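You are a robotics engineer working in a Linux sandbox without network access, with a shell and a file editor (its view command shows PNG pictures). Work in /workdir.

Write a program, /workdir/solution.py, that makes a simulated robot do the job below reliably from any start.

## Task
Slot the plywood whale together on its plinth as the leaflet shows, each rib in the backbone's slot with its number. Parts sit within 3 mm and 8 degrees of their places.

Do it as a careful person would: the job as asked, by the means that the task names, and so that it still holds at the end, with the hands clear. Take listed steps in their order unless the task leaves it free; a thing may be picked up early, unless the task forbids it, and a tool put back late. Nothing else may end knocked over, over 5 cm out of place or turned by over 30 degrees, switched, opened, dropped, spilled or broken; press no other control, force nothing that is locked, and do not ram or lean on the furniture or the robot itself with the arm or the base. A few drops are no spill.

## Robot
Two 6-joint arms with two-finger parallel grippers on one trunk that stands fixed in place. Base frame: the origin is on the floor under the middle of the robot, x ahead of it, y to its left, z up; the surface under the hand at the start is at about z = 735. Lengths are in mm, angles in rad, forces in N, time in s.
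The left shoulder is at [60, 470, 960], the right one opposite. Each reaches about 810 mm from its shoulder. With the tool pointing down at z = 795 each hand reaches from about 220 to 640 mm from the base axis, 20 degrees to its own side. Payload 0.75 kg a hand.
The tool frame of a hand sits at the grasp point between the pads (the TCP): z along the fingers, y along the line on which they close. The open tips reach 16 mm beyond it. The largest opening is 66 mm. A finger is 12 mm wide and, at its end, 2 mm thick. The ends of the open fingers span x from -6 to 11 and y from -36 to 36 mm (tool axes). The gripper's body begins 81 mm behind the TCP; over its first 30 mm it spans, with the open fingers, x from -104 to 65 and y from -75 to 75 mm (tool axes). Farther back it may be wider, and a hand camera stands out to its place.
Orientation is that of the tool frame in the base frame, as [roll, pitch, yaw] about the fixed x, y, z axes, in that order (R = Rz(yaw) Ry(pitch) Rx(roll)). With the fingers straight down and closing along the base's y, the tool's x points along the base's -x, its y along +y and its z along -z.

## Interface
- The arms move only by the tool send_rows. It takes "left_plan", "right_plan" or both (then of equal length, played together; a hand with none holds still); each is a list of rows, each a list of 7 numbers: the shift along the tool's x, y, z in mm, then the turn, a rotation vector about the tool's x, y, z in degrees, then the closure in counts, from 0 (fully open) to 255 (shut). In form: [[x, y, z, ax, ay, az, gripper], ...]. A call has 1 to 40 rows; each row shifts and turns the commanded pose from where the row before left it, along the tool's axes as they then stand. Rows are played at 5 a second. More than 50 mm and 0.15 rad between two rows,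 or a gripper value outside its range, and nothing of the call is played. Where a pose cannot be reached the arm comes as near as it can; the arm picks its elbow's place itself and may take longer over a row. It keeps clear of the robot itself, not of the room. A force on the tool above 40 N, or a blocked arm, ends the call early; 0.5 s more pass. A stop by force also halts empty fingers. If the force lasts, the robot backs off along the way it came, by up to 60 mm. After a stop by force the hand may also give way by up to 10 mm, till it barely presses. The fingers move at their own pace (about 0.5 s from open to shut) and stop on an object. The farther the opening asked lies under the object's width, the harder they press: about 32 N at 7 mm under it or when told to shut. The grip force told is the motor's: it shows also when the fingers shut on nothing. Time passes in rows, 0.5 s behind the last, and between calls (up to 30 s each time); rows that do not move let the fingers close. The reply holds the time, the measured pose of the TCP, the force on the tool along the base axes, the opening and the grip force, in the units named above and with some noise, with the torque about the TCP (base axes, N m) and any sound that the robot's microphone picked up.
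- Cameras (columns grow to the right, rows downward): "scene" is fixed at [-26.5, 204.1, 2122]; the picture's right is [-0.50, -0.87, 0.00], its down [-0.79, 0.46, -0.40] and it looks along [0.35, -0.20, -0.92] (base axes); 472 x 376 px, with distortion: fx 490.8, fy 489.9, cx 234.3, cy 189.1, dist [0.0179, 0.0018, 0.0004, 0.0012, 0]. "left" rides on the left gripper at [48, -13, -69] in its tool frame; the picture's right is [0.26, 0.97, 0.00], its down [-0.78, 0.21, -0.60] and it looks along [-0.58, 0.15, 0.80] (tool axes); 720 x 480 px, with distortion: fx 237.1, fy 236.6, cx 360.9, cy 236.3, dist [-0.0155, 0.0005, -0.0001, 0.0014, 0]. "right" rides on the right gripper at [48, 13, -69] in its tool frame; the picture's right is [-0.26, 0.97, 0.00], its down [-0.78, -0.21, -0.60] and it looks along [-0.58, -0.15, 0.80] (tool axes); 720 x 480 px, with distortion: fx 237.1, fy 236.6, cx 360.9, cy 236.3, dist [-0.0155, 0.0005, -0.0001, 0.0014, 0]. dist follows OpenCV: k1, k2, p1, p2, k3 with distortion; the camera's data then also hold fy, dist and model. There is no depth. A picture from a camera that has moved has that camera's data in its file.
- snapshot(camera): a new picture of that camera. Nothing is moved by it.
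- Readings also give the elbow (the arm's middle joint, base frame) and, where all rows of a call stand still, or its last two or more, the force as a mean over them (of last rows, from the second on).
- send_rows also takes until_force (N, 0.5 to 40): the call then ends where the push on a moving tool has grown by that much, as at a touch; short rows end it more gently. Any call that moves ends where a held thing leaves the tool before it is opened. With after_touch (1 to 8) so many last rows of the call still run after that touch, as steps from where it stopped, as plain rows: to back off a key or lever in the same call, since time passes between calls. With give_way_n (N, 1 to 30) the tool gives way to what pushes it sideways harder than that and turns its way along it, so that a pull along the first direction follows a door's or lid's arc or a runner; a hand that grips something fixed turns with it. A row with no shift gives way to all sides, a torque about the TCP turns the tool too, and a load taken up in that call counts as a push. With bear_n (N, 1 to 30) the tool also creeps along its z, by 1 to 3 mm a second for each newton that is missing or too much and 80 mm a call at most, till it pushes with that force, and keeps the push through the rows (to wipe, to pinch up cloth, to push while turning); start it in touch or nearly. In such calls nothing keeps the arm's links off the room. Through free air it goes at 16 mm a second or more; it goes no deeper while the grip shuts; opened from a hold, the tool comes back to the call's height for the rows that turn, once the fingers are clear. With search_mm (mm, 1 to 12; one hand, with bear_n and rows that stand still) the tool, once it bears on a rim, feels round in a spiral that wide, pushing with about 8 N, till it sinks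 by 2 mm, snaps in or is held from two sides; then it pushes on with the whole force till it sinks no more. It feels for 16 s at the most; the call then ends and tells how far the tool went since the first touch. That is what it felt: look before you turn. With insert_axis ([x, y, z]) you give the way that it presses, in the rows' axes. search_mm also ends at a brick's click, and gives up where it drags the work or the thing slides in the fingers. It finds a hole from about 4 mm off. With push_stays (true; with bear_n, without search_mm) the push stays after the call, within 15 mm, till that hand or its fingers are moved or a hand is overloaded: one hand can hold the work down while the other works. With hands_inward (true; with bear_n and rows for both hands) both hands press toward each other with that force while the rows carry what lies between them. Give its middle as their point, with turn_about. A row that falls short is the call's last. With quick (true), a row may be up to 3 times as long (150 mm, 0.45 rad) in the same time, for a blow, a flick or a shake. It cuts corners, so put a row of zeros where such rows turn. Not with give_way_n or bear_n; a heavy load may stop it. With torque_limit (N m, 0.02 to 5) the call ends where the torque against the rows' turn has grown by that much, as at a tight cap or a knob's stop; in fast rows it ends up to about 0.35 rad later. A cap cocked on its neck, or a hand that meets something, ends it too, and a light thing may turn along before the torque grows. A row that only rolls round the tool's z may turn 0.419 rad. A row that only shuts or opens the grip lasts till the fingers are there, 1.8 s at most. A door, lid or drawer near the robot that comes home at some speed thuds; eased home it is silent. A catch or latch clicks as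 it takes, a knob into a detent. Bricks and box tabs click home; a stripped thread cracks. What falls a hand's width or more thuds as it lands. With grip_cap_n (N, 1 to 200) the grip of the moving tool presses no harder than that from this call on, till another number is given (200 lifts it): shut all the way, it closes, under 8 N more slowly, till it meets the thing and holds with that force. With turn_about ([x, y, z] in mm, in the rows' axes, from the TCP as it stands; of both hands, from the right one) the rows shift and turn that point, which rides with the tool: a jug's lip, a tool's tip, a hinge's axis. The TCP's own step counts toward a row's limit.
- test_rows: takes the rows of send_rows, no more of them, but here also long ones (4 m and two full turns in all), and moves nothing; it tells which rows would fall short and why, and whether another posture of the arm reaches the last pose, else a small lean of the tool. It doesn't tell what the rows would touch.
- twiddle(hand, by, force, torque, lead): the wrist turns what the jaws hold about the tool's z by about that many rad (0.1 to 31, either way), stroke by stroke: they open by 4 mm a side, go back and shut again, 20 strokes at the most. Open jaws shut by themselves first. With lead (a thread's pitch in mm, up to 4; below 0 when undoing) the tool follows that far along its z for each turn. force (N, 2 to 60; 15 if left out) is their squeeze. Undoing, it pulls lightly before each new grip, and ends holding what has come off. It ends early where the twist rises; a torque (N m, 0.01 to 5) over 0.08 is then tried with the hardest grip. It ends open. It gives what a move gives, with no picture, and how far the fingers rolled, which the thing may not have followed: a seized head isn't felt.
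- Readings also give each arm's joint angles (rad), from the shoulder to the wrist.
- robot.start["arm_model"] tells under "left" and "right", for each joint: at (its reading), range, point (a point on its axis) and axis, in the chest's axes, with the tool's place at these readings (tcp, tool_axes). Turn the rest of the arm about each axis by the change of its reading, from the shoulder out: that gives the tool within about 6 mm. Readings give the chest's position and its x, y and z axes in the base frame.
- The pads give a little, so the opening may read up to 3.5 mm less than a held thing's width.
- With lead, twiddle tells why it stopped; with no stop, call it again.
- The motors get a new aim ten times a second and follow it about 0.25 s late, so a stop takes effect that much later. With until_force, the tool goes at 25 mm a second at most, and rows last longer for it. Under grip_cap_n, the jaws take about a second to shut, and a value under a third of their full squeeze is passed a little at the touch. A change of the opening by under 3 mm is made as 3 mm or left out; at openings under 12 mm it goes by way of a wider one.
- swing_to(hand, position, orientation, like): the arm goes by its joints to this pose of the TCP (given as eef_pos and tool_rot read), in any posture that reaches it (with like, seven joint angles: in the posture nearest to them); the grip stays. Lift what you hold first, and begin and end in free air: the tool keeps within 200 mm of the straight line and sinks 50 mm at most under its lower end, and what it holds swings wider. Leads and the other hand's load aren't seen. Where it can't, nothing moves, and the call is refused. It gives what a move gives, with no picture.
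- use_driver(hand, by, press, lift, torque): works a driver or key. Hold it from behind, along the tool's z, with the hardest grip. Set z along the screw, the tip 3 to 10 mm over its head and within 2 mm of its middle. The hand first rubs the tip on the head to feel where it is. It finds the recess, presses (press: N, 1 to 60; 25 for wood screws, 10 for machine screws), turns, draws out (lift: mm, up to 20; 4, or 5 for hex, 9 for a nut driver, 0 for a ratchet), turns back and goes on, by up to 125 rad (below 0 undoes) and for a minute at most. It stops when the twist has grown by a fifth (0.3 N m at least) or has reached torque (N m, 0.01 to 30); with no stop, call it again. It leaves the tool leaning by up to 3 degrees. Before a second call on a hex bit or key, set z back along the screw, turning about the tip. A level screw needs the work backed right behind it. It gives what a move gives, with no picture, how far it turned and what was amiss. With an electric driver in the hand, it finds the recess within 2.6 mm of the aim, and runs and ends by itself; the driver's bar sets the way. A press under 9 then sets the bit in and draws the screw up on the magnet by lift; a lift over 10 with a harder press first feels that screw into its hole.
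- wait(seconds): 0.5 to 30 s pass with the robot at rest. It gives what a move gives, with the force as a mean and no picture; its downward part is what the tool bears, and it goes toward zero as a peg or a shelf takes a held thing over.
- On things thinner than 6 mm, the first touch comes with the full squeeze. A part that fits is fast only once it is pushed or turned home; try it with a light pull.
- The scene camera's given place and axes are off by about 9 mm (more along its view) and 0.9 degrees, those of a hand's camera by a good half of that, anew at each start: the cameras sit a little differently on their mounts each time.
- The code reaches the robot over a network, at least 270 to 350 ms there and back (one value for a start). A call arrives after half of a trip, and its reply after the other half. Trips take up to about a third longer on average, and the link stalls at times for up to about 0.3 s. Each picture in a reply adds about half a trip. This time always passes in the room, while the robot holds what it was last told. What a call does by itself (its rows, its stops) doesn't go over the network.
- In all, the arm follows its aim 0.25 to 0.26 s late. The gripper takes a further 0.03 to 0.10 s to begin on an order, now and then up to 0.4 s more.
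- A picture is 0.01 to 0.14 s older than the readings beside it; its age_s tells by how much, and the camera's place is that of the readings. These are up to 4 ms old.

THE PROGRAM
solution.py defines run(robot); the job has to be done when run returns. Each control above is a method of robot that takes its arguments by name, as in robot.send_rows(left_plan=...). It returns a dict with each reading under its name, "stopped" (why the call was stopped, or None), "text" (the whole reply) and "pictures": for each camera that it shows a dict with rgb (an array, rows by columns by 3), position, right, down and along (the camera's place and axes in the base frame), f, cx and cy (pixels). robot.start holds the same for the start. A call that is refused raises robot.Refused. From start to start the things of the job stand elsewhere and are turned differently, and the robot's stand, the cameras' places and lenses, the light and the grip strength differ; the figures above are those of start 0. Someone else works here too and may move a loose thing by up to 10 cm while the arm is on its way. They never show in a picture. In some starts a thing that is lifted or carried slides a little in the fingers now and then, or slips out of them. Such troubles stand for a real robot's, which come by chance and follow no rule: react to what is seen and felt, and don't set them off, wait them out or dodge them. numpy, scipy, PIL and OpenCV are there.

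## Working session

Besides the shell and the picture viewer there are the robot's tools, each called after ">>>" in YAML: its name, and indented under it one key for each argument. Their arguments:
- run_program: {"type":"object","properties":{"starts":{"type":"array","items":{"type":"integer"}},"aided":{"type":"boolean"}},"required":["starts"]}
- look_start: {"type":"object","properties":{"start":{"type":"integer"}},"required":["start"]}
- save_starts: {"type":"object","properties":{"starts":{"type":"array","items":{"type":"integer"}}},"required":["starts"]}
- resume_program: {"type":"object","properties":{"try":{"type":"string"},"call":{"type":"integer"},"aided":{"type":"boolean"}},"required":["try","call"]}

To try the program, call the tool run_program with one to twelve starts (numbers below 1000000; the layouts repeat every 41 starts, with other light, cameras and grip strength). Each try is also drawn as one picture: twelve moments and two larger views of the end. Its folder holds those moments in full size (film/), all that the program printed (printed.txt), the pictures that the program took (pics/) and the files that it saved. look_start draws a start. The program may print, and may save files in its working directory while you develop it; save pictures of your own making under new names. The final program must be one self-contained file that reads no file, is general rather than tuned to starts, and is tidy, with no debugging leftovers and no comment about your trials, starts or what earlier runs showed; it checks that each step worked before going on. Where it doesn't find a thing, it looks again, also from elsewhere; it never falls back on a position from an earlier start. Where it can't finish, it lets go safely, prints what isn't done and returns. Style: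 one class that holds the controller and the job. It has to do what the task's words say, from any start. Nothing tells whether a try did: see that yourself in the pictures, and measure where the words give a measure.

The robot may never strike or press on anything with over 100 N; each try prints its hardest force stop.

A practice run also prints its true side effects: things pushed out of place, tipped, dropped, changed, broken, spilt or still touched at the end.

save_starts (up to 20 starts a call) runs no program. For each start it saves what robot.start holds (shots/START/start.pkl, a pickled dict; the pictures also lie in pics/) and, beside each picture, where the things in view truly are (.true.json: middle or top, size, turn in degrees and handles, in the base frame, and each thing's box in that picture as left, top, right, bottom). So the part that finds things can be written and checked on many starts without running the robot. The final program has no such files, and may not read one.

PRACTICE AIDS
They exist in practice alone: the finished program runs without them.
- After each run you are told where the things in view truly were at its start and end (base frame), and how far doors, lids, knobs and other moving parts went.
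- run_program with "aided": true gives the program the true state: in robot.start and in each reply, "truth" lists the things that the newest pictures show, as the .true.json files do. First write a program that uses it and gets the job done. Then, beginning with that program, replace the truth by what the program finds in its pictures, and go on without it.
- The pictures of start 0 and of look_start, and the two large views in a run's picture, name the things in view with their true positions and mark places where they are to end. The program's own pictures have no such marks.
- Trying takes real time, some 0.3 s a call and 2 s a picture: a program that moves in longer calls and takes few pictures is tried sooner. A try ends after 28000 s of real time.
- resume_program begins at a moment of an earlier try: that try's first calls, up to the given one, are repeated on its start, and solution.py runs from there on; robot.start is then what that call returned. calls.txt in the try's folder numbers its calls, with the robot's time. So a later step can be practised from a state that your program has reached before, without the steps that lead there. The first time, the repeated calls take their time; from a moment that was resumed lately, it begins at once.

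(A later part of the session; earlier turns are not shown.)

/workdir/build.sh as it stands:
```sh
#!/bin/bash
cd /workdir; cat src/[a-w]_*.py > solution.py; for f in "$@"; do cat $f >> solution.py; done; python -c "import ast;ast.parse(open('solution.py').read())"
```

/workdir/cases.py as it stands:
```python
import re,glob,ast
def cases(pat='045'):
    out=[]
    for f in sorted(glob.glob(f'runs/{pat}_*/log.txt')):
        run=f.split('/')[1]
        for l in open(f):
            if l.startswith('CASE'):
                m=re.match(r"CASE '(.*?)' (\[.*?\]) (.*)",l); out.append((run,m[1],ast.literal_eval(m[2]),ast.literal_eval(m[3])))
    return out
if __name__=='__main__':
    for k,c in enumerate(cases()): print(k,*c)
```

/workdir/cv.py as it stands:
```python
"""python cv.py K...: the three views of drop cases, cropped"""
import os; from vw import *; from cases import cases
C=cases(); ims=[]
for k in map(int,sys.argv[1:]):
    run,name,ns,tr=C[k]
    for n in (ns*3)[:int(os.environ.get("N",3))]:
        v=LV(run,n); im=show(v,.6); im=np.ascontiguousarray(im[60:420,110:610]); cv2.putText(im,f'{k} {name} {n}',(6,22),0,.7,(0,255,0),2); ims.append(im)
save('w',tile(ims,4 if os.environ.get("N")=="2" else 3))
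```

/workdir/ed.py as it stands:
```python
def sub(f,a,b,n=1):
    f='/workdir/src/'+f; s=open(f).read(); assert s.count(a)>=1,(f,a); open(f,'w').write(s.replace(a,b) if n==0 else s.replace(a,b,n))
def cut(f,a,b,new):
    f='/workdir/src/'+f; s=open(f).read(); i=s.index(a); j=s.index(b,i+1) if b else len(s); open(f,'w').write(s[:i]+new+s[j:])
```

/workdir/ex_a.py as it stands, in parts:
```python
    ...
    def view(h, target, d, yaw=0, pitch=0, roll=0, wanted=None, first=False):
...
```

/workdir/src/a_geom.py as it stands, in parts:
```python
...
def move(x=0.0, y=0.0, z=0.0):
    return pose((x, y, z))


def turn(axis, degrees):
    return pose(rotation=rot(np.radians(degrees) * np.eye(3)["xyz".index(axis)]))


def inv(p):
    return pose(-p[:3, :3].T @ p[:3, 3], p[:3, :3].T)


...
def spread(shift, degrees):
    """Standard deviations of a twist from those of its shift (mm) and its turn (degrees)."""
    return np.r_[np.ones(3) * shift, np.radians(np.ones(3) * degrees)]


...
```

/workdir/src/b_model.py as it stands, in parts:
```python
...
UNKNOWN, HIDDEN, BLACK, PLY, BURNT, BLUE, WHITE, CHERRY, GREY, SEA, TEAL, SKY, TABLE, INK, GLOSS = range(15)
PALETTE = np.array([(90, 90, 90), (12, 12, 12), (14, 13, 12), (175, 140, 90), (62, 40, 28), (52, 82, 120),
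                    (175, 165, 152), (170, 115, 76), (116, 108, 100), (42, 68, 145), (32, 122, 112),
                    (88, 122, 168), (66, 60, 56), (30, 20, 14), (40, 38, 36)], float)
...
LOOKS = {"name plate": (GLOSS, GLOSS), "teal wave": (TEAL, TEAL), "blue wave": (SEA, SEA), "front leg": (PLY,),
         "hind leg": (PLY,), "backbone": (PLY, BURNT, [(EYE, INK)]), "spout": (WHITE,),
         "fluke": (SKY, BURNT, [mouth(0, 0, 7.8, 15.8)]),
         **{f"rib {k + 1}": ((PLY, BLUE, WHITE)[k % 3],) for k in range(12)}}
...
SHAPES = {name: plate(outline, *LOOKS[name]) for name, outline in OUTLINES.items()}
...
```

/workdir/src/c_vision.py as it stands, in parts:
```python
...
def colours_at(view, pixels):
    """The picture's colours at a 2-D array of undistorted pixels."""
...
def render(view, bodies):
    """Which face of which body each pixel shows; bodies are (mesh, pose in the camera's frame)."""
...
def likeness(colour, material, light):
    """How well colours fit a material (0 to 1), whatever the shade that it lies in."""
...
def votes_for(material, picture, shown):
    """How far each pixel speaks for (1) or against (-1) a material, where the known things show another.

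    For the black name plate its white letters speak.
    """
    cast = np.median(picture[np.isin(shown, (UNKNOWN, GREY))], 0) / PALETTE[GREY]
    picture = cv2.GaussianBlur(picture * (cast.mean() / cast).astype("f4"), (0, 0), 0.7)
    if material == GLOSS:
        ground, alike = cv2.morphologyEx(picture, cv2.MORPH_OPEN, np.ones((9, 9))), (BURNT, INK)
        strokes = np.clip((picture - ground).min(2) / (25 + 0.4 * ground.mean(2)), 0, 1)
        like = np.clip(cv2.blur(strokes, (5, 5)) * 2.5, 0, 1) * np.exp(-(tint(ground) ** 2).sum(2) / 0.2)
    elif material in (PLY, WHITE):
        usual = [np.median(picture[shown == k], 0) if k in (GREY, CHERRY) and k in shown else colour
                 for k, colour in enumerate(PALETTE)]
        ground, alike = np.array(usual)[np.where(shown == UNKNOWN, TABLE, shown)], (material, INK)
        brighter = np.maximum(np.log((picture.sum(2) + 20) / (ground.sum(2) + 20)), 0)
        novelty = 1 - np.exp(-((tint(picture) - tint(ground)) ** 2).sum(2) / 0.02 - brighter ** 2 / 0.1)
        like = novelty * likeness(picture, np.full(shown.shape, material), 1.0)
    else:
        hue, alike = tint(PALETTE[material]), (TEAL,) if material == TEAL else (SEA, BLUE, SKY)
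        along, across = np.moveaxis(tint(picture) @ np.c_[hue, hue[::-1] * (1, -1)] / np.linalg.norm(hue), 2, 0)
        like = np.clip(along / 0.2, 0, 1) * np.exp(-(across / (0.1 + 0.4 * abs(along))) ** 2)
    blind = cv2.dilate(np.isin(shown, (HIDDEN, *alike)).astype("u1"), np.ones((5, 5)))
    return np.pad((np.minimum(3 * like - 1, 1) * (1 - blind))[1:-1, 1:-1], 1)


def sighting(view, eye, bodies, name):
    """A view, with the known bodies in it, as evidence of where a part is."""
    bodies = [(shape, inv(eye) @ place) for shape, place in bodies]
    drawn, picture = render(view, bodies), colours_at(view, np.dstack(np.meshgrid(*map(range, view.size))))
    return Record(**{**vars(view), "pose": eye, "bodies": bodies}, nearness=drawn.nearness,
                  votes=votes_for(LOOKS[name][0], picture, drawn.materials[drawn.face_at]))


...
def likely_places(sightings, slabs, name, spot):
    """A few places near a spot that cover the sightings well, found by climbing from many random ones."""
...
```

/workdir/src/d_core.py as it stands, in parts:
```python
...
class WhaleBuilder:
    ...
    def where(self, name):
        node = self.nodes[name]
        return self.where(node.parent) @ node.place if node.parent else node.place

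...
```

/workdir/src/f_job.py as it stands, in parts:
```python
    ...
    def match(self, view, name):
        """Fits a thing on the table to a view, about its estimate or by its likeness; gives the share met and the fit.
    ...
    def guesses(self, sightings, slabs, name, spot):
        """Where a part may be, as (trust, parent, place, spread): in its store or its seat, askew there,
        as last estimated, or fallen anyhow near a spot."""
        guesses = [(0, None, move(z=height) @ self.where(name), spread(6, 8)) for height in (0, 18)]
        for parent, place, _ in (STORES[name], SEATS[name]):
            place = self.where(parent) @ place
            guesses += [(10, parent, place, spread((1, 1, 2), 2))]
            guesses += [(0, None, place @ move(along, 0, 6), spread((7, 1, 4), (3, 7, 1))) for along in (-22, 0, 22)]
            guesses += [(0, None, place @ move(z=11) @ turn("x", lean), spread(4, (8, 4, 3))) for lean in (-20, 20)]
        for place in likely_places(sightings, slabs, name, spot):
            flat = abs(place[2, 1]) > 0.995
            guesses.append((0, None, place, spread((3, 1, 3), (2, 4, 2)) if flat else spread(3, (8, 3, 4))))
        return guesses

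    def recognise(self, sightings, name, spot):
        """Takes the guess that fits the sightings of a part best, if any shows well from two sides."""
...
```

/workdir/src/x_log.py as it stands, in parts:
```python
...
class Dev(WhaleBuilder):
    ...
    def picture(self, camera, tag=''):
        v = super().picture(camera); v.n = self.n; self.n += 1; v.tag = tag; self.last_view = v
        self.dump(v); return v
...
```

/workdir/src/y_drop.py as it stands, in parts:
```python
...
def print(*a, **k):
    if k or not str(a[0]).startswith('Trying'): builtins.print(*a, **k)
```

```bash
cd /workdir; export OMP_NUM_THREADS=1; python -c "
from cases import cases
for k,c in enumerate(cases('046')):
    if c[1] in ('rib 12','rib 4','rib 6','hind leg') : print(k,*c)
"; sed -i "s/^C=cases();/C=cases(os.environ.get('RUN','045'));/" cv.py; cat src/e_plan.py
```

```text
6 046_start125 hind leg [135, 136, 137] [('plywood leg', [479.0, -102.0, 772.0], 61.0, 108)]
7 046_start126 rib 6 [193, 194, 195] [('white rib', [475.0, 372.0, 776.0], -90.0, 47)]
12 046_start41 rib 4 [177, 178, 179] [('beige rib', [600.0, 308.0, 775.0], -100.0, 71)]
20 046_start43 rib 12 [351, 352, 353] []
24 046_start47 hind leg [109, 110, 111] [('plywood leg', [539.0, -130.0, 738.0], 161.0, 90)]
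32 046_start52 hind leg [98, 99, 100] [('plywood leg', [595.0, -210.0, 738.0], -156.0, 90)]
34 046_start52 rib 4 [212, 213, 214] [('beige rib', [579.0, 285.0, 767.0], -101.0, 88)]
37 046_start56 hind leg [83, 84, 85] [('plywood leg', [611.0, -283.0, 754.0], -98.0, 90)]
47 046_start60 rib 6 [219, 220, 221] [('white rib', [484.0, 356.0, 776.0], -76.0, 47)]
49 046_start60 rib 12 [401, 402, 403] []

    # ------------------------------------------------------------ planning

    def seat(self, name):
        parent, place, _ = SEATS[name]
        return self.where(parent) @ place

    def home(self, name):
        """Where a part's seat is when all beneath it sits true."""
        return self.home(SEATS[name][0]) @ SEATS[name][1] if name in SEATS else self.where(name)

    def efforts(self, hand, name, grasps, place, lift, most_slack, care=25):
        """What it costs the hand to work with each grasp when the part is at this place; infinite where it cannot."""
        obstacles, costs = self.obstacles(hand, [name, OTHER[hand]]), np.full(len(grasps), np.inf)
        for k, grasp in enumerate(grasps):
            tool = place @ grasp.tool
            if tool[2, 2] > -0.2 or reach_margin(self.arms[hand], tool) < -30:
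                continue
            reach = min(self.margin(hand, move(z=z) @ tool) for z in (0, lift))
            if reach > 0:
                room = self.clearance(hand_solids(grasp.width + min(grasp.slack, most_slack)),
                                      tool @ move(z=-2.5 * grasp.axial), obstacles)
                if room > 1.5:
                    costs[k] = care / (reach + 3) + 6 / room
        return costs

    def taking(self, hand, name, grasps, place):
        """What it costs the hand to pick a part up; a loose one may be taken with little room to spare."""
        costs = self.efforts(hand, name, grasps, place, 25, 16)
        if not self.nodes[name].parent:
            costs = np.minimum(costs, 5 + self.efforts(hand, name, grasps, place, 25, 7))
        return costs

    def meeting(self, name, grasps):
        """A place in the air where each hand can hold a part by its grasp, or None."""
        left, right = grasps["left"], grasps["right"]
        if left.tool[:3, 2] @ right.tool[:3, 2] > 0.35:
            return None
        for a, b in ((left, right), (right, left)):
            points = apply(inv(a.tool) @ b.tool, hand_points(b.width + min(b.slack, 12)))
            solids = hand_solids(a.width + min(a.slack, 12))
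            if any(gap(shape, apply(inv(place), points)) < 6 for shape, place in solids):
                return None
        directions = [right.tool[:3, 2] - left.tool[:3, 2],
                      right.tool[:3, 2] + left.tool[:3, 2] + 1e-3 * left.tool[:3, 0]]
        middle, places = (left.tool[:3, 3] + right.tool[:3, 3]) / 2, []
        for pitch in (0, 25, 50, 75, 100):
            for skew in (0, -25, 25):
                aim = (turn("z", skew) @ turn("y", -pitch))[:3, :3]
                rotation = Rotation.align_vectors([aim[:, 1], -aim[:, 2]], directions, [np.inf, 1])[0].as_matrix()
                place = pose((350 + pitch, 0, 960), rotation) @ move(*-middle)
                places.append((min(self.margin(hand, place @ grasps[hand].tool @ move(z=z))
                                   for hand in HANDS for z in (0, -60)), place))
        for reach, place in sorted(places, key=lambda entry: -entry[0]):
            if reach > 8 and apply(place, SHAPES[name].points)[:, 2].min() > TABLE_TOP + 120 and all(
                    link_room(self.arms[hand], place @ grasp.tool, apply(inv(grasp.tool), EDGE_POINTS[name])) > 30
                    for hand, grasp in grasps.items()):
                return place
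        return None

    def steadying_hand(self, name):
        """The hand on the side away from a part's seat."""
        return HANDS[int(self.seat(name)[1, 3] > apply(self.where(STEADY[name][0]), STEADY[name][1])[1])]

    def pressing_poses(self, hand, spot):
        """Poses of a hand with its shut fingertips on a spot, each with its merit."""
        tips = np.vstack([shape.points for shape, _ in jaws(0, "solid")])
        for yaw, pitch, roll in product((0, 30, 60, 90), (0, 20, 35, 50), (0, 20, 35, 50)):
            tool = facing(spot, 0, -SIDE[hand] * yaw, pitch, -SIDE[hand] * roll)
            heights = apply(tool, tips)[:, 2]
            lowest = apply(tool, np.average(tips, 0, np.exp(heights.min() - heights)))
            tool = move(*(spot - lowest)[:2], spot[2] + 0.5 - heights.min()) @ tool
            yield min(self.margin(hand, tool) / 2, 40 - 30 * (1 + tool[2, 2])), tool

    def steadying_pose(self, name, turned):
        """A pose of the free hand with its fingertips on the whale's back, clear of the other's work; or None."""
        hand, spot = self.steadying_hand(name), apply(self.where(STEADY[name][0]), STEADY[name][1])
        work = self.seat(name) @ turned @ inv(self.nodes[name].place)
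        points, convex = self.obstacles(hand, [OTHER[hand]])
        around = points[np.linalg.norm(points - spot, axis=1) > 25], convex
        busy = np.vstack([apply(move(z=z) @ work, hand_points(30)) for z in (0, 40, 80, 120)]), []
        best = (0, None)
        for merit, tool in self.pressing_poses(hand, spot):
            if merit > best[0]:
                merit = min(merit, 3 * self.clearance(hand_solids(0), tool, around) - 6,
                            self.clearance(hand_solids(0), tool, busy) - 10)
                best = best_of([best, (merit, tool)])
        self.steady_merit = best[0]  # dev
        return best[1]

    def freeing_shifts(self, hand, name, obstacles):
        """Shifts over the table that bring a lying part, past all else, to where the hand can take it; best first."""
        def room(shift):
            own = apply(move(*shift, 3) @ self.where(name), EDGE_POINTS[name])
            return min(2, near.query(own)[0].min(), *[gap(shape, apply(inv(place), own)) for shape, place in convex])

        near, convex, shifts = KDTree(obstacles[0]), obstacles[1], []
        for angle, far in product(np.radians(range(0, 360, 20)), (8, 20, 40, 70)):
            shift = far * np.array([np.cos(angle), np.sin(angle)])
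            if all(room(shift * share) > room((0, 0)) - 1 for share in np.linspace(0.1, 1, 7)):
                costs = self.taking(hand, name, self.flat_grasps[name], move(*shift) @ self.where(name))
                shifts.append((np.sqrt((1 / (1 + costs)).sum()) * (1 - far / 200), shift))
        return [shift for merit, shift in sorted(shifts, key=lambda entry: -entry[0]) if merit > 0]

    def dragging(self, name):
        """A hand, its pose with the fingertips on a lying part, and a shift by which to drag that free; or None."""
        place = self.where(name)
        hand = HANDS[int(apply(place, SHAPES[name].points.mean(0))[1] < 0)]
        obstacles = self.obstacles(hand, [name, OTHER[hand], "leaflet"])
        holds = [entry for (x, z), _ in face_anchors(name)
                 for entry in self.pressing_poses(hand, apply(place, (x, 3 * np.sign(place[2, 1]), z))) if entry[0] > 2]
        for shift, (_, tool) in product(self.freeing_shifts(hand, name, obstacles),
                                        sorted(holds, key=lambda entry: -entry[0] // 8)):
            if all(self.margin(hand, step) > 4 and self.clearance(hand_solids(0), step, obstacles) > 3
                   for step in (move(*shift * share) @ tool for share in (0, 1, 0.5))):
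                return hand, tool, shift
        return None

    def viewing_pose(self, hand, target, distance, yaw, pitch, back=0):
        """A pose that points at a target, or past it from `back` mm nearer, turned as the reach demands; or None."""
        changes = sorted(product((0, -20, -40, -60), (0, 10, -10, 20, 30, 45), (0, 50, 100)), key=np.linalg.norm)
        tools = (facing(target, distance, SIDE[hand] * (yaw + inward), pitch + lean) @ move(back + nearer)
                 for inward, lean, nearer in changes)
        return next((tool for tool in tools if self.margin(hand, tool) > 3), None)

    def facing_pose(self, hand, name):
        """A pose from which this hand's camera has the face of a part that the other holds; or None."""
        target, normal = apply(self.where(name), SHAPES[name].points.mean(0)), self.where(name)[:3, 1]
        obstacles, best = self.obstacles(hand), (0, None)
        for yaw, pitch, distance in product((0, -30, -60, -80), (15, 30, 45, 60), (80, 110, 150, 210)):
            tool = facing(target, distance, SIDE[hand] * yaw, pitch) @ move(30)
            ray = target - (tool @ self.nodes[hand + " camera"].place)[:3, 3]
            merit = min(self.margin(hand, tool), 60 * abs(ray @ normal) / np.linalg.norm(ray) - 20 - distance / 20)
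            if merit > best[0]:
                best = best_of([best, (min(merit, 2 * self.clearance(hand_solids(66), tool, obstacles) - 50), tool)])
        self.facing_merit = best[0]  # dev
        return best[1]

    def plan(self, name):
        """The cheapest chain of grasps that brings a part, from hand to hand, to its seat.

        Gives the chain as (hand, grasp, place of the hand-over), if any, and how the part is turned in its seat.
        """
        grasps, holder, queue = self.grasps[name], self.nodes[name].parent, []
        if holder in HANDS:
            grasps = [Record(**{**vars(self.arms[holder].grasp), "tool": inv(self.nodes[name].place)}), *grasps]
            queue.append((0, 0, ((holder, 0),)))
        else:
            grasps = grasps if holder else grasps + self.flat_grasps[name]
            for hand in HANDS:
                for k, cost in enumerate(self.taking(hand, name, grasps, self.where(name))):
                    if cost < np.inf:
                        heappush(queue, (0, cost + grasps[k].cost, ((hand, k),)))
        turns = [np.eye(4)] if name in ("backbone", "fluke", "name plate") else [np.eye(4), turn("z", 180)]
        lift = SEATS[name][2][0] + 8
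        seating = {hand: np.array([self.efforts(hand, name, grasps, self.seat(name) @ turned, lift, 7, 50)
                                   for turned in turns]) for hand in HANDS}
        if name in STEADY:
            seating[self.steadying_hand(name)] += 2 * HAND_OVER_COST
        best, reached = (np.inf, None), {}
        while queue and queue[0][0] < best[0]:
            _, cost, chain = heappop(queue)
            hand, k = chain[-1]
            if (hand, k) in reached:
                continue
            place = self.meeting(name, {h: grasps[j] for h, j in chain[-2:]}) if len(chain) > 1 else np.eye(4)
            if place is None:
                continue
            reached[hand, k] = place
            best = min(best, (cost + seating[hand][:, k].min(), chain), key=lambda entry: entry[0])
            for j, onward in enumerate(seating[OTHER[hand]].min(0)):
                total = cost + HAND_OVER_COST + grasps[j].cost
                if len(chain) < 4 and total < best[0]:
                    heappush(queue, (total + min(onward, HAND_OVER_COST), total, (*chain, (OTHER[hand], j))))
        if best[1] is None:
            return None, None
        hand, k = best[1][-1]
        self.plan_cost = best[0]  # dev
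        return [(h, grasps[j], reached[h, j]) for h, j in best[1]], turns[seating[hand][:, k].argmin()]
```

```bash
cd /workdir; export OMP_NUM_THREADS=1; RUN=046 python cv.py 20 49 34 47 6; ls -la v/w.png
```

```text
-rw-r--r-- 1 agent agent 4135668 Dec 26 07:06 v/w.png
```

View /workdir/v/w.png

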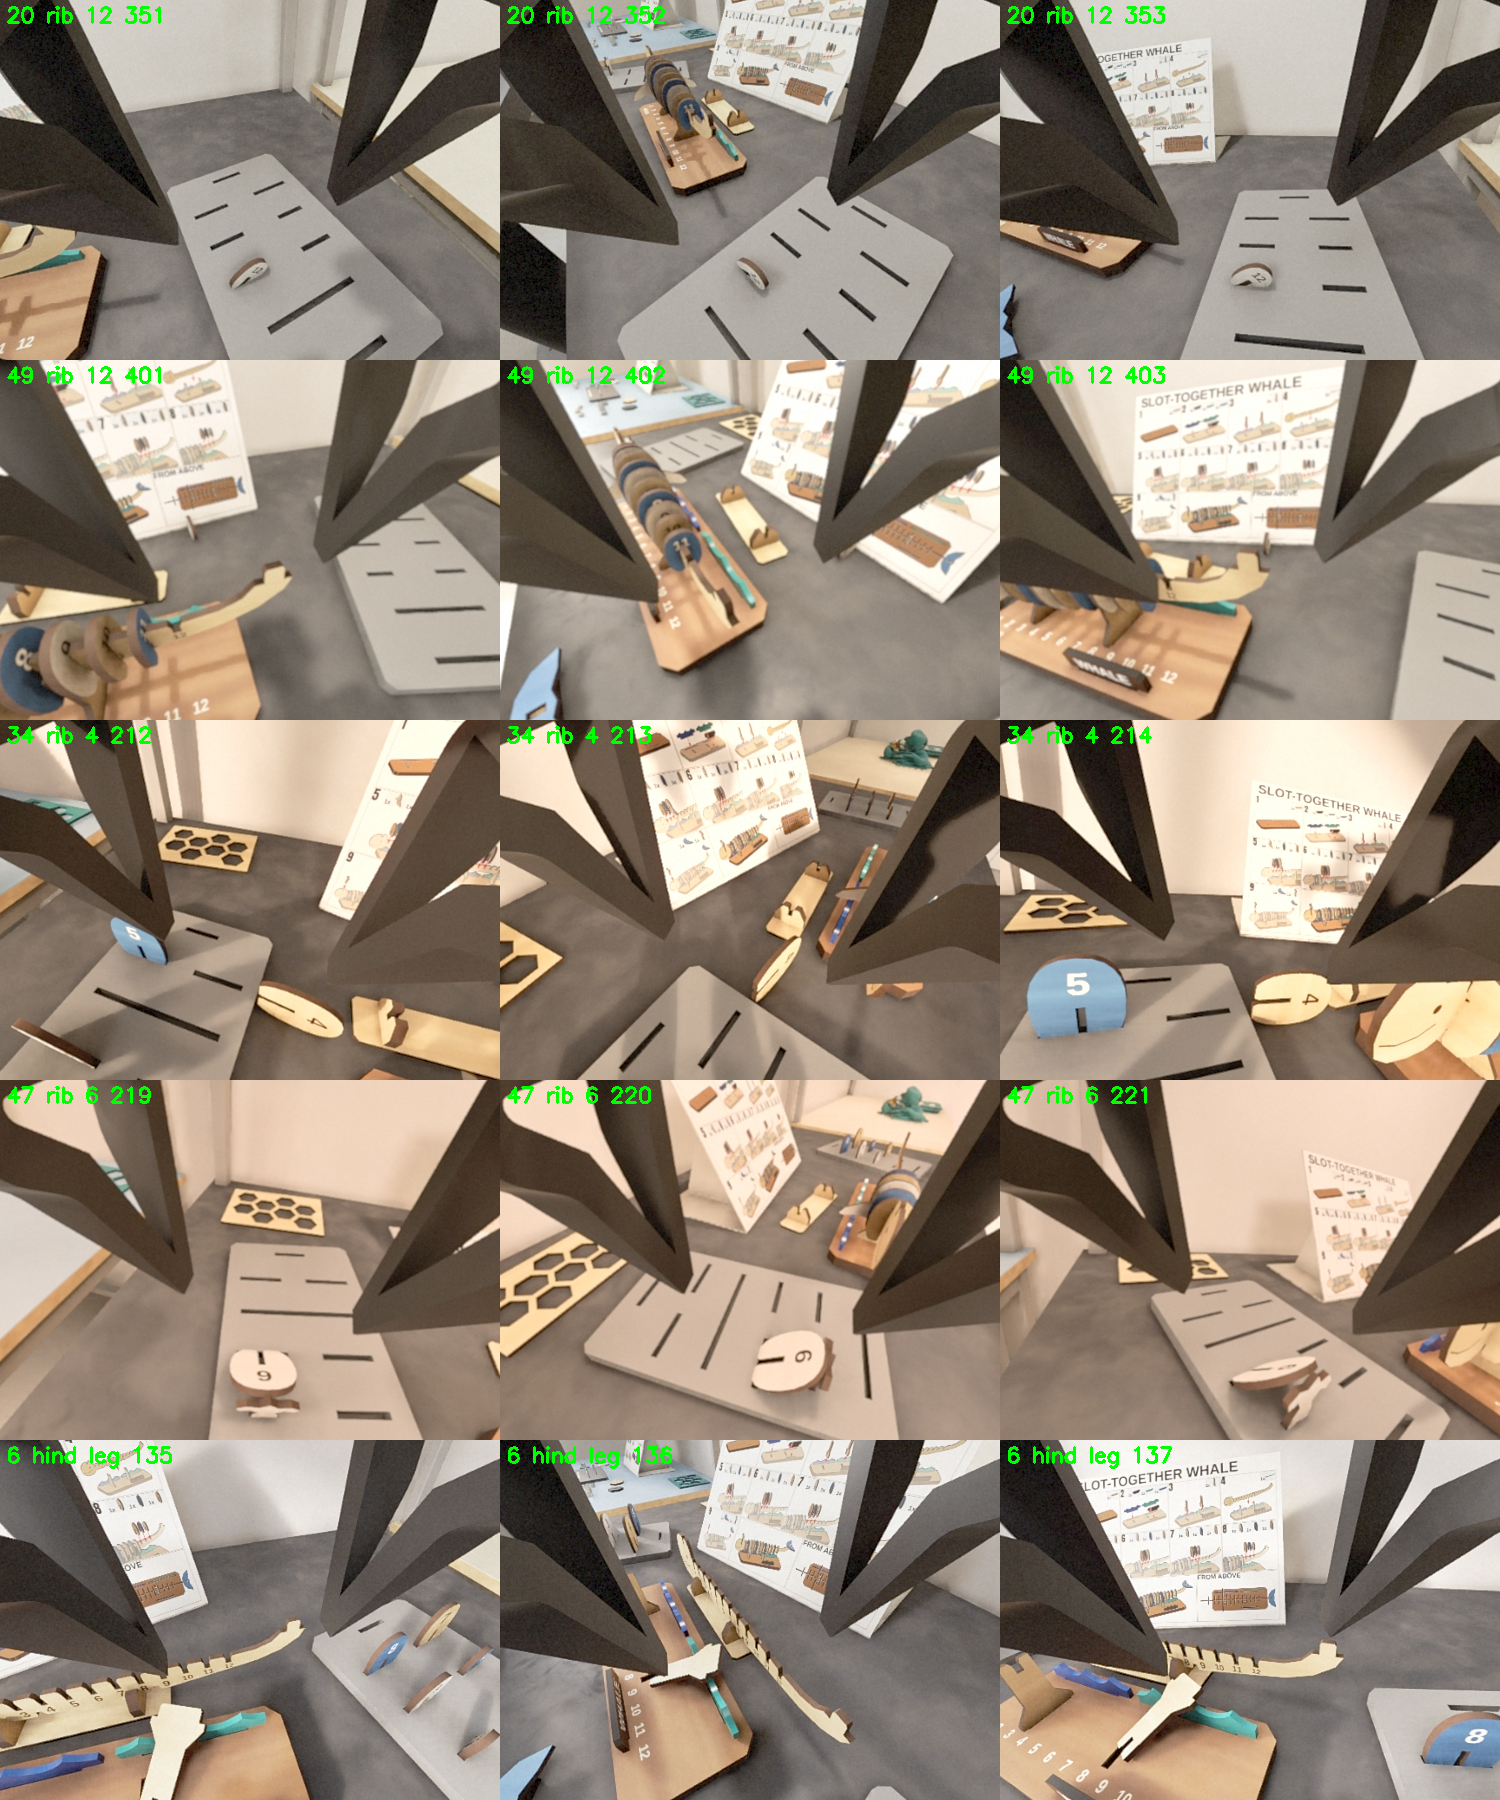

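```bash
cd /workdir; export OMP_NUM_THREADS=1; ./build.sh src/x_log.py; (RUN=046 python sk.py 0 20 34 2>&1 | tail -30 | cut -c1-160 > /tmp/a.txt &  RUN=046 python sk.py 0 47 6 2>&1 | tail -30 | cut -c1-160 > /tmp/b.txt; wait); cat /tmp/a.txt /tmp/b.txt; cat ske.py
```

```text
  guess -9 0 None -0.2 16/20 17/18 19/28 [ 423.26 -373.58  736.16    5.27    5.68  -75.76]
  guess -6 0 None -0.2 18/23 18/20 25/34 [ 425.43 -373.25  737.48    8.03    2.56  -75.73]
  guess -5 10 right rack -0.17 16/19 19/22 12/32 [ 422.49 -370.55  737.19    1.71   -0.49  -74.37]
  guess -5 0 None -0.2 18/19 19/20 19/28 [ 423.97 -375.01  736.82    4.3     2.97  -77.1 ]
  guess -7 0 None -0.23 19/21 22/23 21/30 [ 424.52 -380.2   737.06   -1.89   -3.88  -77.33]
  guess -6 0 None -0.16 20/22 25/28 16/32 [ 425.12 -368.74  741.79    9.03   -3.57  -70.99]
20 rib 12 False None -5 -6 [ 421. -370.  756.] 1.0 [] 11 s
34 rib 4 False None  -99 [583. 336. 776.] 0.0 [([579.0, 285.0, 767.0], 88)] 10 s
47 rib 6 False None  -99 [511. 359. 773.] 1.0 [([484.0, 356.0, 776.0], 47)] 10 s
6 hind leg False None  -99 [ 520. -166.  780.] 15.0 [([479.0, -102.0, 772.0], 108)] 10 s
from sk import *
ims=[]
for k in map(int,sys.argv[1:]):
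    b,vs,name,tr=setup(k); c=np.array(tr[-1][1]) if tr and name!='backbone' else apply(vs[0].where[name],SHAPES[name].points.mean(0))
    for v in vs:
        im=(255*(colours_at(v,np.dstack(np.meshgrid(*map(range,v.size))))/255)**.6).astype('u1'); e=np.dstack([((v.votes+1)*127).astype('u1')]*3)
        px=project(v,apply(inv(v.seen_from),c)); x,y=np.clip(px-(150,100),0,(420,280)).astype(int)
        ims+=[i[y:y+200,x:x+300][::-1,::-1] for i in (im,e)]
save('w',tile(ims,6))
```

```bash
cd /workdir; export OMP_NUM_THREADS=1; sed -i 's/v.seen_from/v.pose/' ske.py; RUN=046 python ske.py 20 34 47 6; grep -n "def likeness" -A16 src/c_vision.py; grep -n "def tint" -A6 src/c_vision.py; grep -n "PALETTE =" -A8 src/b_model.py
```

```text
139:def likeness(colour, material, light):
140-    """How well colours fit a material (0 to 1), whatever the shade that it lies in."""
141-    expected = PALETTE[material]
142-    ratio = (colour.sum(-1) + 6) / (expected.sum(-1) + 6)
143-    shade = np.clip(ratio, 0.3 * light, 1.7)
144-    miss = ((tint(colour) - tint(expected * shade[..., None])) ** 2).sum(-1) / 0.2 ** 2
145-    miss = miss + (np.log(ratio / shade) / 0.3) ** 2
146-    return np.where(material == UNKNOWN, 0.6, np.exp(-0.5 * miss))
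147-
148-
149-def edge_candidates(view, samples, reach, keep=4):
150-    """The best few colour steps on each sample's normal: their offsets (px) and scores."""
151-    steps = np.arange(-reach - 3, reach + 4)
152-    line = samples.pixel[:, None] + samples.normal[:, None] * steps[:, None]
153-    across = samples.normal[:, None, ::-1] * (1, -1)
154-    profile = sum(colours_at(view, line + across * k) for k in (-1, 0, 1)) / 3
155-    before, after = profile[:, :-4], profile[:, 4:]
133:def tint(colour):
134-    """Hue of a colour, drawn toward grey where it is too dark to tell."""
135-    logs = np.log(colour + 14.0)
136-    return np.stack([logs[..., 0] - logs[..., 1], logs[..., 2] - logs[..., 1]], -1)
137-
138-
139-def likeness(colour, material, light):
6:PALETTE = np.array([(90, 90, 90), (12, 12, 12), (14, 13, 12), (175, 140, 90), (62, 40, 28), (52, 82, 120),
7-                    (175, 165, 152), (170, 115, 76), (116, 108, 100), (42, 68, 145), (32, 122, 112),
8-                    (88, 122, 168), (66, 60, 56), (30, 20, 14), (40, 38, 36)], float)
9-TABLE_TOP = 735.0
10-UPRIGHT = turn("x", 90)
11-ACROSS = turn("z", 90)
12-
13-
14-def plate(outline, face, rim=BURNT, marks=()):
```

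View /workdir/v/w.png

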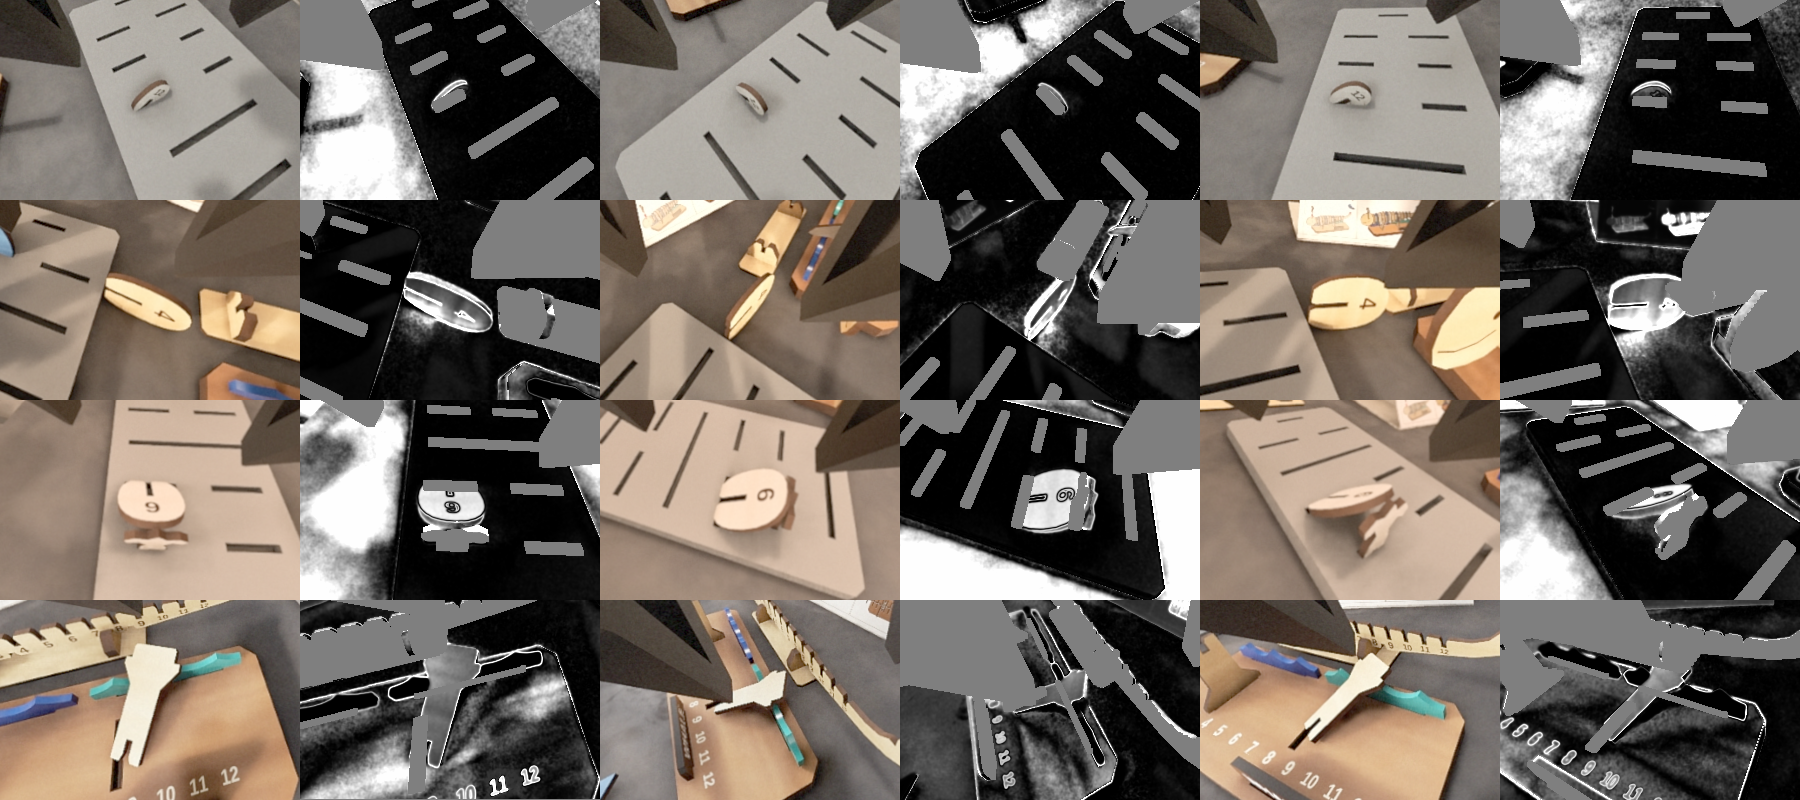

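```bash
cd /workdir; export OMP_NUM_THREADS=1; cp -r src old/src_046; (RUN=046 python sk.py 0 > /tmp/o0.txt 2>&1 & RUN=046 python sk.py 1 > /tmp/o1.txt 2>&1; wait); sort -n /tmp/o0.txt /tmp/o1.txt > /tmp/base046.txt; cut -c1-150 /tmp/base046.txt; head -5 src/b_model.py
```

```text
0 teal wave True None 120 12 [ 433. -329.  755.] 87.0 [([418.0, -332.0, 754.0], 90)] 11 s
1 front leg True None 129 -99 [681. 421. 741.] 91.0 [([678.0, 419.0, 738.0], 90)] 9 s
2 rib 11 True right rack 68 -99 [ 526. -363.  763.] 0.0 [] 8 s
3 name plate True None 156 40 [ 412. -191.  758.] 90.0 [([407.0, -195.0, 758.0], 90)] 9 s
4 teal wave True None 119 -49 [ 361. -431.  755.] 89.0 [([360.0, -434.0, 754.0], 90)] 9 s
5 blue wave True None 144 -99 [274. 412. 756.] 92.0 [([280.0, 407.0, 754.0], 90)] 9 s
6 hind leg False None  -99 [ 520. -166.  780.] 15.0 [([479.0, -102.0, 772.0], 108)] 10 s
7 rib 6 True None 99 -99 [481. 368. 776.] 47.0 [([475.0, 372.0, 776.0], 47)] 11 s
8 blue wave True None 155 -13 [436. 230. 740.] 89.0 [([440.0, 224.0, 738.0], 90)] 10 s
9 front leg True left rack 96 -99 [593. 323. 780.] 0.0 [] 9 s
10 backbone True None 205 -99 [539.  13. 742.] 85.0 [] 16 s
11 name plate True None 166 13 [ 270. -402.  738.] 90.0 [([265.0, -404.0, 738.0], 90)] 10 s
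12 rib 4 True None 64 51 [599. 313. 774.] 106.0 [([600.0, 308.0, 775.0], 71)] 9 s
13 rib 8 True None 65 58 [ 564. -335.  768.] 61.0 [([561.0, -336.0, 768.0], 67)] 10 s
14 rib 11 True None 79 54 [ 493. -206.  741.] 90.0 [] 11 s
15 spout True None 120 101 [363. 429. 749.] 104.0 [] 10 s
16 name plate True None 60 58 [ 320. -443.  768.] 7.0 [] 9 s
17 front leg True None 164 -99 [555. 278. 792.] 0.0 [] 9 s
18 rib 1 True None 131 -99 [285. 364. 754.] 91.0 [([285.0, 361.0, 754.0], 90)] 10 s
19 rib 3 True None 128 -99 [429. 369. 773.] 53.0 [([413.0, 420.0, 778.0], 5)] 11 s
20 rib 12 False None -5 -6 [ 421. -370.  756.] 1.0 [] 11 s
21 name plate True None 100 22 [ 397. -146.  771.] 0.0 [] 10 s
22 teal wave True None 120 -99 [ 438. -118.  778.] 0.0 [] 10 s
23 front leg True None 157 -99 [471. 233. 749.] 77.0 [([475.0, 233.0, 749.0], 77)] 9 s
24 hind leg True None 148 81 [ 533. -132.  739.] 90.0 [([539.0, -130.0, 738.0], 90)] 8 s
25 backbone True None 102 70 [599.  18. 759.] 129.0 [] 15 s
26 name plate False None 17 5 [ 333. -261.  751.] 1.0 [([316.0, -134.0, 752.0], 180)] 10 s
27 teal wave True None 115 -63 [ 320. -333.  754.] 89.0 [] 10 s
28 blue wave True None 148 -99 [248. 432. 755.] 91.0 [] 10 s
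29 backbone True rest 329 -99 [511. 110. 784.] 0.0 [] 15 s
30 rib 1 True None 125 -99 [298. 388. 754.] 90.0 [] 10 s
31 teal wave True None 131 -99 [ 448. -358.  755.] 91.0 [([454.0, -361.0, 754.0], 90)] 9 s
32 hind leg True None 150 -99 [ 594. -210.  739.] 90.0 [([595.0, -210.0, 738.0], 90)] 8 s
33 rib 1 True None 116 -99 [378. 389. 755.] 90.0 [([382.0, 388.0, 754.0], 90)] 10 s
34 rib 4 False None  -99 [583. 336. 776.] 0.0 [([579.0, 285.0, 767.0], 88)] 11 s
35 rib 5 True None 110 -99 [539. 472. 755.] 89.0 [([544.0, 470.0, 754.0], 90)] 8 s
36 rib 7 True None 127 81 [ 669. -391.  755.] 89.0 [([671.0, -394.0, 754.0], 90)] 8 s
37 hind leg True None 164 -99 [ 614. -286.  755.] 90.0 [([611.0, -283.0, 754.0], 90)] 8 s
38 backbone True rest 354 6 [576. 111. 784.] 0.0 [] 15 s
39 rib 7 True None 95 53 [ 614. -332.  770.] 66.0 [([614.0, -328.0, 771.0], 69)] 9 s
40 fluke True None 108 33 [331. -73. 738.] 90.0 [] 8 s
41 name plate True None 92 29 [ 422. -138.  771.] 1.0 [] 9 s
42 teal wave True None 104 -99 [ 389. -353.  755.] 91.0 [([391.0, -357.0, 754.0], 90)] 9 s
43 blue wave True None 137 -99 [412. 225. 740.] 90.0 [([415.0, 227.0, 738.0], 90)] 8 s
44 front leg True None 134 -99 [540. 353. 755.] 89.0 [([542.0, 348.0, 754.0], 90)] 9 s
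45 name plate True right rack 63 22 [ 375. -392.  754.] 1.0 [] 8 s
46 blue wave True None 123 -99 [385. 185. 740.] 90.0 [([389.0, 190.0, 738.0], 90)] 10 s
47 rib 6 False None  -99 [511. 359. 773.] 1.0 [([484.0, 356.0, 776.0], 47)] 9 s
48 rib 7 True None 112 60 [ 551. -479.  771.] 54.0 [([552.0, -478.0, 771.0], 54)] 9 s
49 rib 12 False None  -99 [ 465. -177.  756.] 1.0 [] 10 s


# ---------------------------------------------------------------- the kit, as measured (mm)

UNKNOWN, HIDDEN, BLACK, PLY, BURNT, BLUE, WHITE, CHERRY, GREY, SEA, TEAL, SKY, TABLE, INK, GLOSS = range(15)
```

```bash
cd /workdir; export OMP_NUM_THREADS=1; cat > /tmp/e.py <<'EOF'
from ed import *
sub('src/c_vision.py','''        usual = [np.median(picture[shown == k], 0) if k in (GREY, CHERRY) and k in shown else colour
''','''        usual = [np.median(picture[shown == k], 0) if k in (GREY, CHERRY, TABLE) and k in shown else colour
''')
sub('src/c_vision.py','''        like = novelty * likeness(picture, np.full(shown.shape, material), 1.0)
''','''        like = novelty * np.maximum(*[likeness(picture, np.full(shown.shape, k), 1.0) for k in (material, WHITE)])
''')
sub('src/c_vision.py','''    cast = np.median(picture[np.isin(shown, (UNKNOWN, GREY))], 0) / PALETTE[GREY]
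''','''    cast = np.median(picture[np.isin(shown, (UNKNOWN, TABLE, GREY))], 0) / PALETTE[GREY]
''')
sub('src/c_vision.py','''    drawn, picture = render(view, bodies), colours_at(view, np.dstack(np.meshgrid(*map(range, view.size))))
    return Record(**{**vars(view), "pose": eye, "bodies": bodies}, nearness=drawn.nearness,
                  votes=votes_for(LOOKS[name][0], picture, drawn.materials[drawn.face_at]))
''','''    drawn, pixels = render(view, bodies), np.dstack(np.meshgrid(*map(range, view.size)))
    shown, steep = drawn.materials[drawn.face_at], (pixels - view.centre) / view.focal @ eye[2, :2] + eye[2, 2] < -0.7
    shown[(shown == UNKNOWN) & steep] = TABLE
    return Record(**{**vars(view), "pose": eye, "bodies": bodies}, nearness=drawn.nearness,
                  votes=votes_for(LOOKS[name][0], colours_at(view, pixels), shown))
''')
sub('src/f_job.py','''        guesses = [(0, None, move(z=height) @ self.where(name), spread(6, 8)) for height in (0, 18)]
''','''        def rolled(place, *angles):
            return [place @ middle @ turn("y", angle) @ inv(middle) for angle in angles if name.startswith("rib")]

        middle = move(*(SHAPES[name].points.min(0) + SHAPES[name].points.max(0)) / 2)
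        guesses = [(0, None, move(z=height) @ self.where(name), spread(6, 8)) for height in (0, 18)]
''')
sub('src/f_job.py','''for lean in (-20, 20)]
        for place in likely_places(sightings, slabs, name, spot):
            flat = abs(place[2, 1]) > 0.995
            guesses.append((0, None, place, spread((3, 1, 3), (2, 4, 2)) if flat else spread(3, (8, 3, 4))))
''','''for lean in (-20, 20)]
            guesses += [(10, None, move(z=2) @ askew, spread((2, 1, 3), (3, 12, 1)))
                        for askew in rolled(place, -60, -30, 30, 60)]
        for place in likely_places(sightings, slabs, name, spot):
            sigma = spread((3, 1, 3), (2, 4, 2)) if abs(place[2, 1]) > 0.995 else spread(3, (8, 3, 4))
            guesses += [(0, None, either, sigma) for either in (place, *rolled(place, 180))]
''')
EOF
python /tmp/e.py; ./build.sh src/x_log.py; (RUN=046 python sk.py 0 > /tmp/o0.txt 2>&1 & RUN=046 python sk.py 1 > /tmp/o1.txt 2>&1; wait); sort -n /tmp/o0.txt /tmp/o1.txt > /tmp/new046.txt; paste <(cut -d'(' -f1 /tmp/base046.txt | cut -c1-70) <(cut -c1-130 /tmp/new046.txt) | column -t -s$'\t' | cut -c1-200
```

```text
Traceback (most recent call last):
  File "/tmp/e.py", line 2, in <module>
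    sub('src/c_vision.py','''        usual = [np.median(picture[shown == k], 0) if k in (GREY, CHERRY) and k in shown else colour
    ~~~^^^^^^^^^^^^^^^^^^^^^^^^^^^^^^^^^^^^^^^^^^^^^^^^^^^^^^^^^^^^^^^^^^^^^^^^^^^^^^^^^^^^^^^^^^^^^^^^^^^^^^^^^^^^^^^^^^^^^^^^^^
  File "/workdir/ed.py", line 2, in sub
    f='/workdir/src/'+f; s=open(f).read(); assert s.count(a)>=1,(f,a); open(f,'w').write(s.replace(a,b) if n==0 else s.replace(a,b,n))
                           ~~~~^^^
FileNotFoundError: [Errno 2] No such file or directory: '/workdir/src/src/c_vision.py'
bash: column: command not found
```

```bash
cd /workdir; export OMP_NUM_THREADS=1; sed -i "s#'src/#'#" /tmp/e.py; PYTHONPATH=. python /tmp/e.py && ./build.sh src/x_log.py && (RUN=046 python sk.py 0 > /tmp/o0.txt 2>&1 & RUN=046 python sk.py 1 > /tmp/o1.txt 2>&1; wait); sort -n /tmp/o0.txt /tmp/o1.txt > /tmp/new046.txt; cat > cmp.py <<'EOF'
import sys,re,numpy as np
def rd(f):
    out={}
    for l in open(f):
        m=re.match(r'(\d+) (.*?) (True|False) (.*?) (-?\d*) (-?\d+) \[(.*?)\] ([\d.]+) (.*)',l)
        if m: out[int(m[1])]=(m[2],m[3],m[4],m[5],m[6],np.array(m[7].split(),float),float(m[8]),m[9])
    return out
a,b=rd(sys.argv[1]),rd(sys.argv[2]); print(len(a),len(b))
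for k in b:
    if k not in a or a[k][1:3]!=b[k][1:3] or abs(a[k][5]-b[k][5]).max()>3 or abs(a[k][6]-b[k][6])>6 or abs(float(a[k][3] or 0)-float(b[k][3] or 0))>15: print(k,*a.get(k,())[:7],'->',*b[k][1:])
EOF
python cmp.py /tmp/base046.txt /tmp/new046.txt
```

```text
50 50
2 rib 11 True right rack 68 -99 [ 526. -363.  763.] 0.0 -> True None 70 31 [ 526. -363.  763.] 2.0 [] 10 s
6 hind leg False None  -99 [ 520. -166.  780.] 15.0 -> True None 60 -99 [485. -98. 772.] 108.0 [([479.0, -102.0, 772.0], 108)] 10 s
10 backbone True None 205 -99 [539.  13. 742.] 85.0 -> False None  -99 [541.  14. 780.] 0.0 [] 15 s
12 rib 4 True None 64 51 [599. 313. 774.] 106.0 -> True None 114 69 [600. 312. 775.] 70.0 [([600.0, 308.0, 775.0], 71)] 10 s
18 rib 1 True None 131 -99 [285. 364. 754.] 91.0 -> True None 170 75 [285. 364. 754.] 90.0 [([285.0, 361.0, 754.0], 90)] 13 s
20 rib 12 False None -5 -6 [ 421. -370.  756.] 1.0 -> True None 33 0 [ 422. -372.  760.] 51.0 [] 11 s
25 backbone True None 102 70 [599.  18. 759.] 129.0 -> False None  -99 [571.  12. 780.] 0.0 [] 13 s
30 rib 1 True None 125 -99 [298. 388. 754.] 90.0 -> True None 141 84 [298. 388. 754.] 90.0 [] 13 s
33 rib 1 True None 116 -99 [378. 389. 755.] 90.0 -> True None 143 -99 [378. 389. 755.] 90.0 [([382.0, 388.0, 754.0], 90)] 15 s
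34 rib 4 False None  -99 [583. 336. 776.] 0.0 -> True None 111 52 [574. 289. 767.] 88.0 [([579.0, 285.0, 767.0], 88)] 13 s
47 rib 6 False None  -99 [511. 359. 773.] 1.0 -> True None 86 41 [483. 355. 775.] 47.0 [([484.0, 356.0, 776.0], 47)] 13 s
```

```bash
cd /workdir; export OMP_NUM_THREADS=1; RUN=046 python ske.py 10 25 20 6
```

```text
(no output)
```

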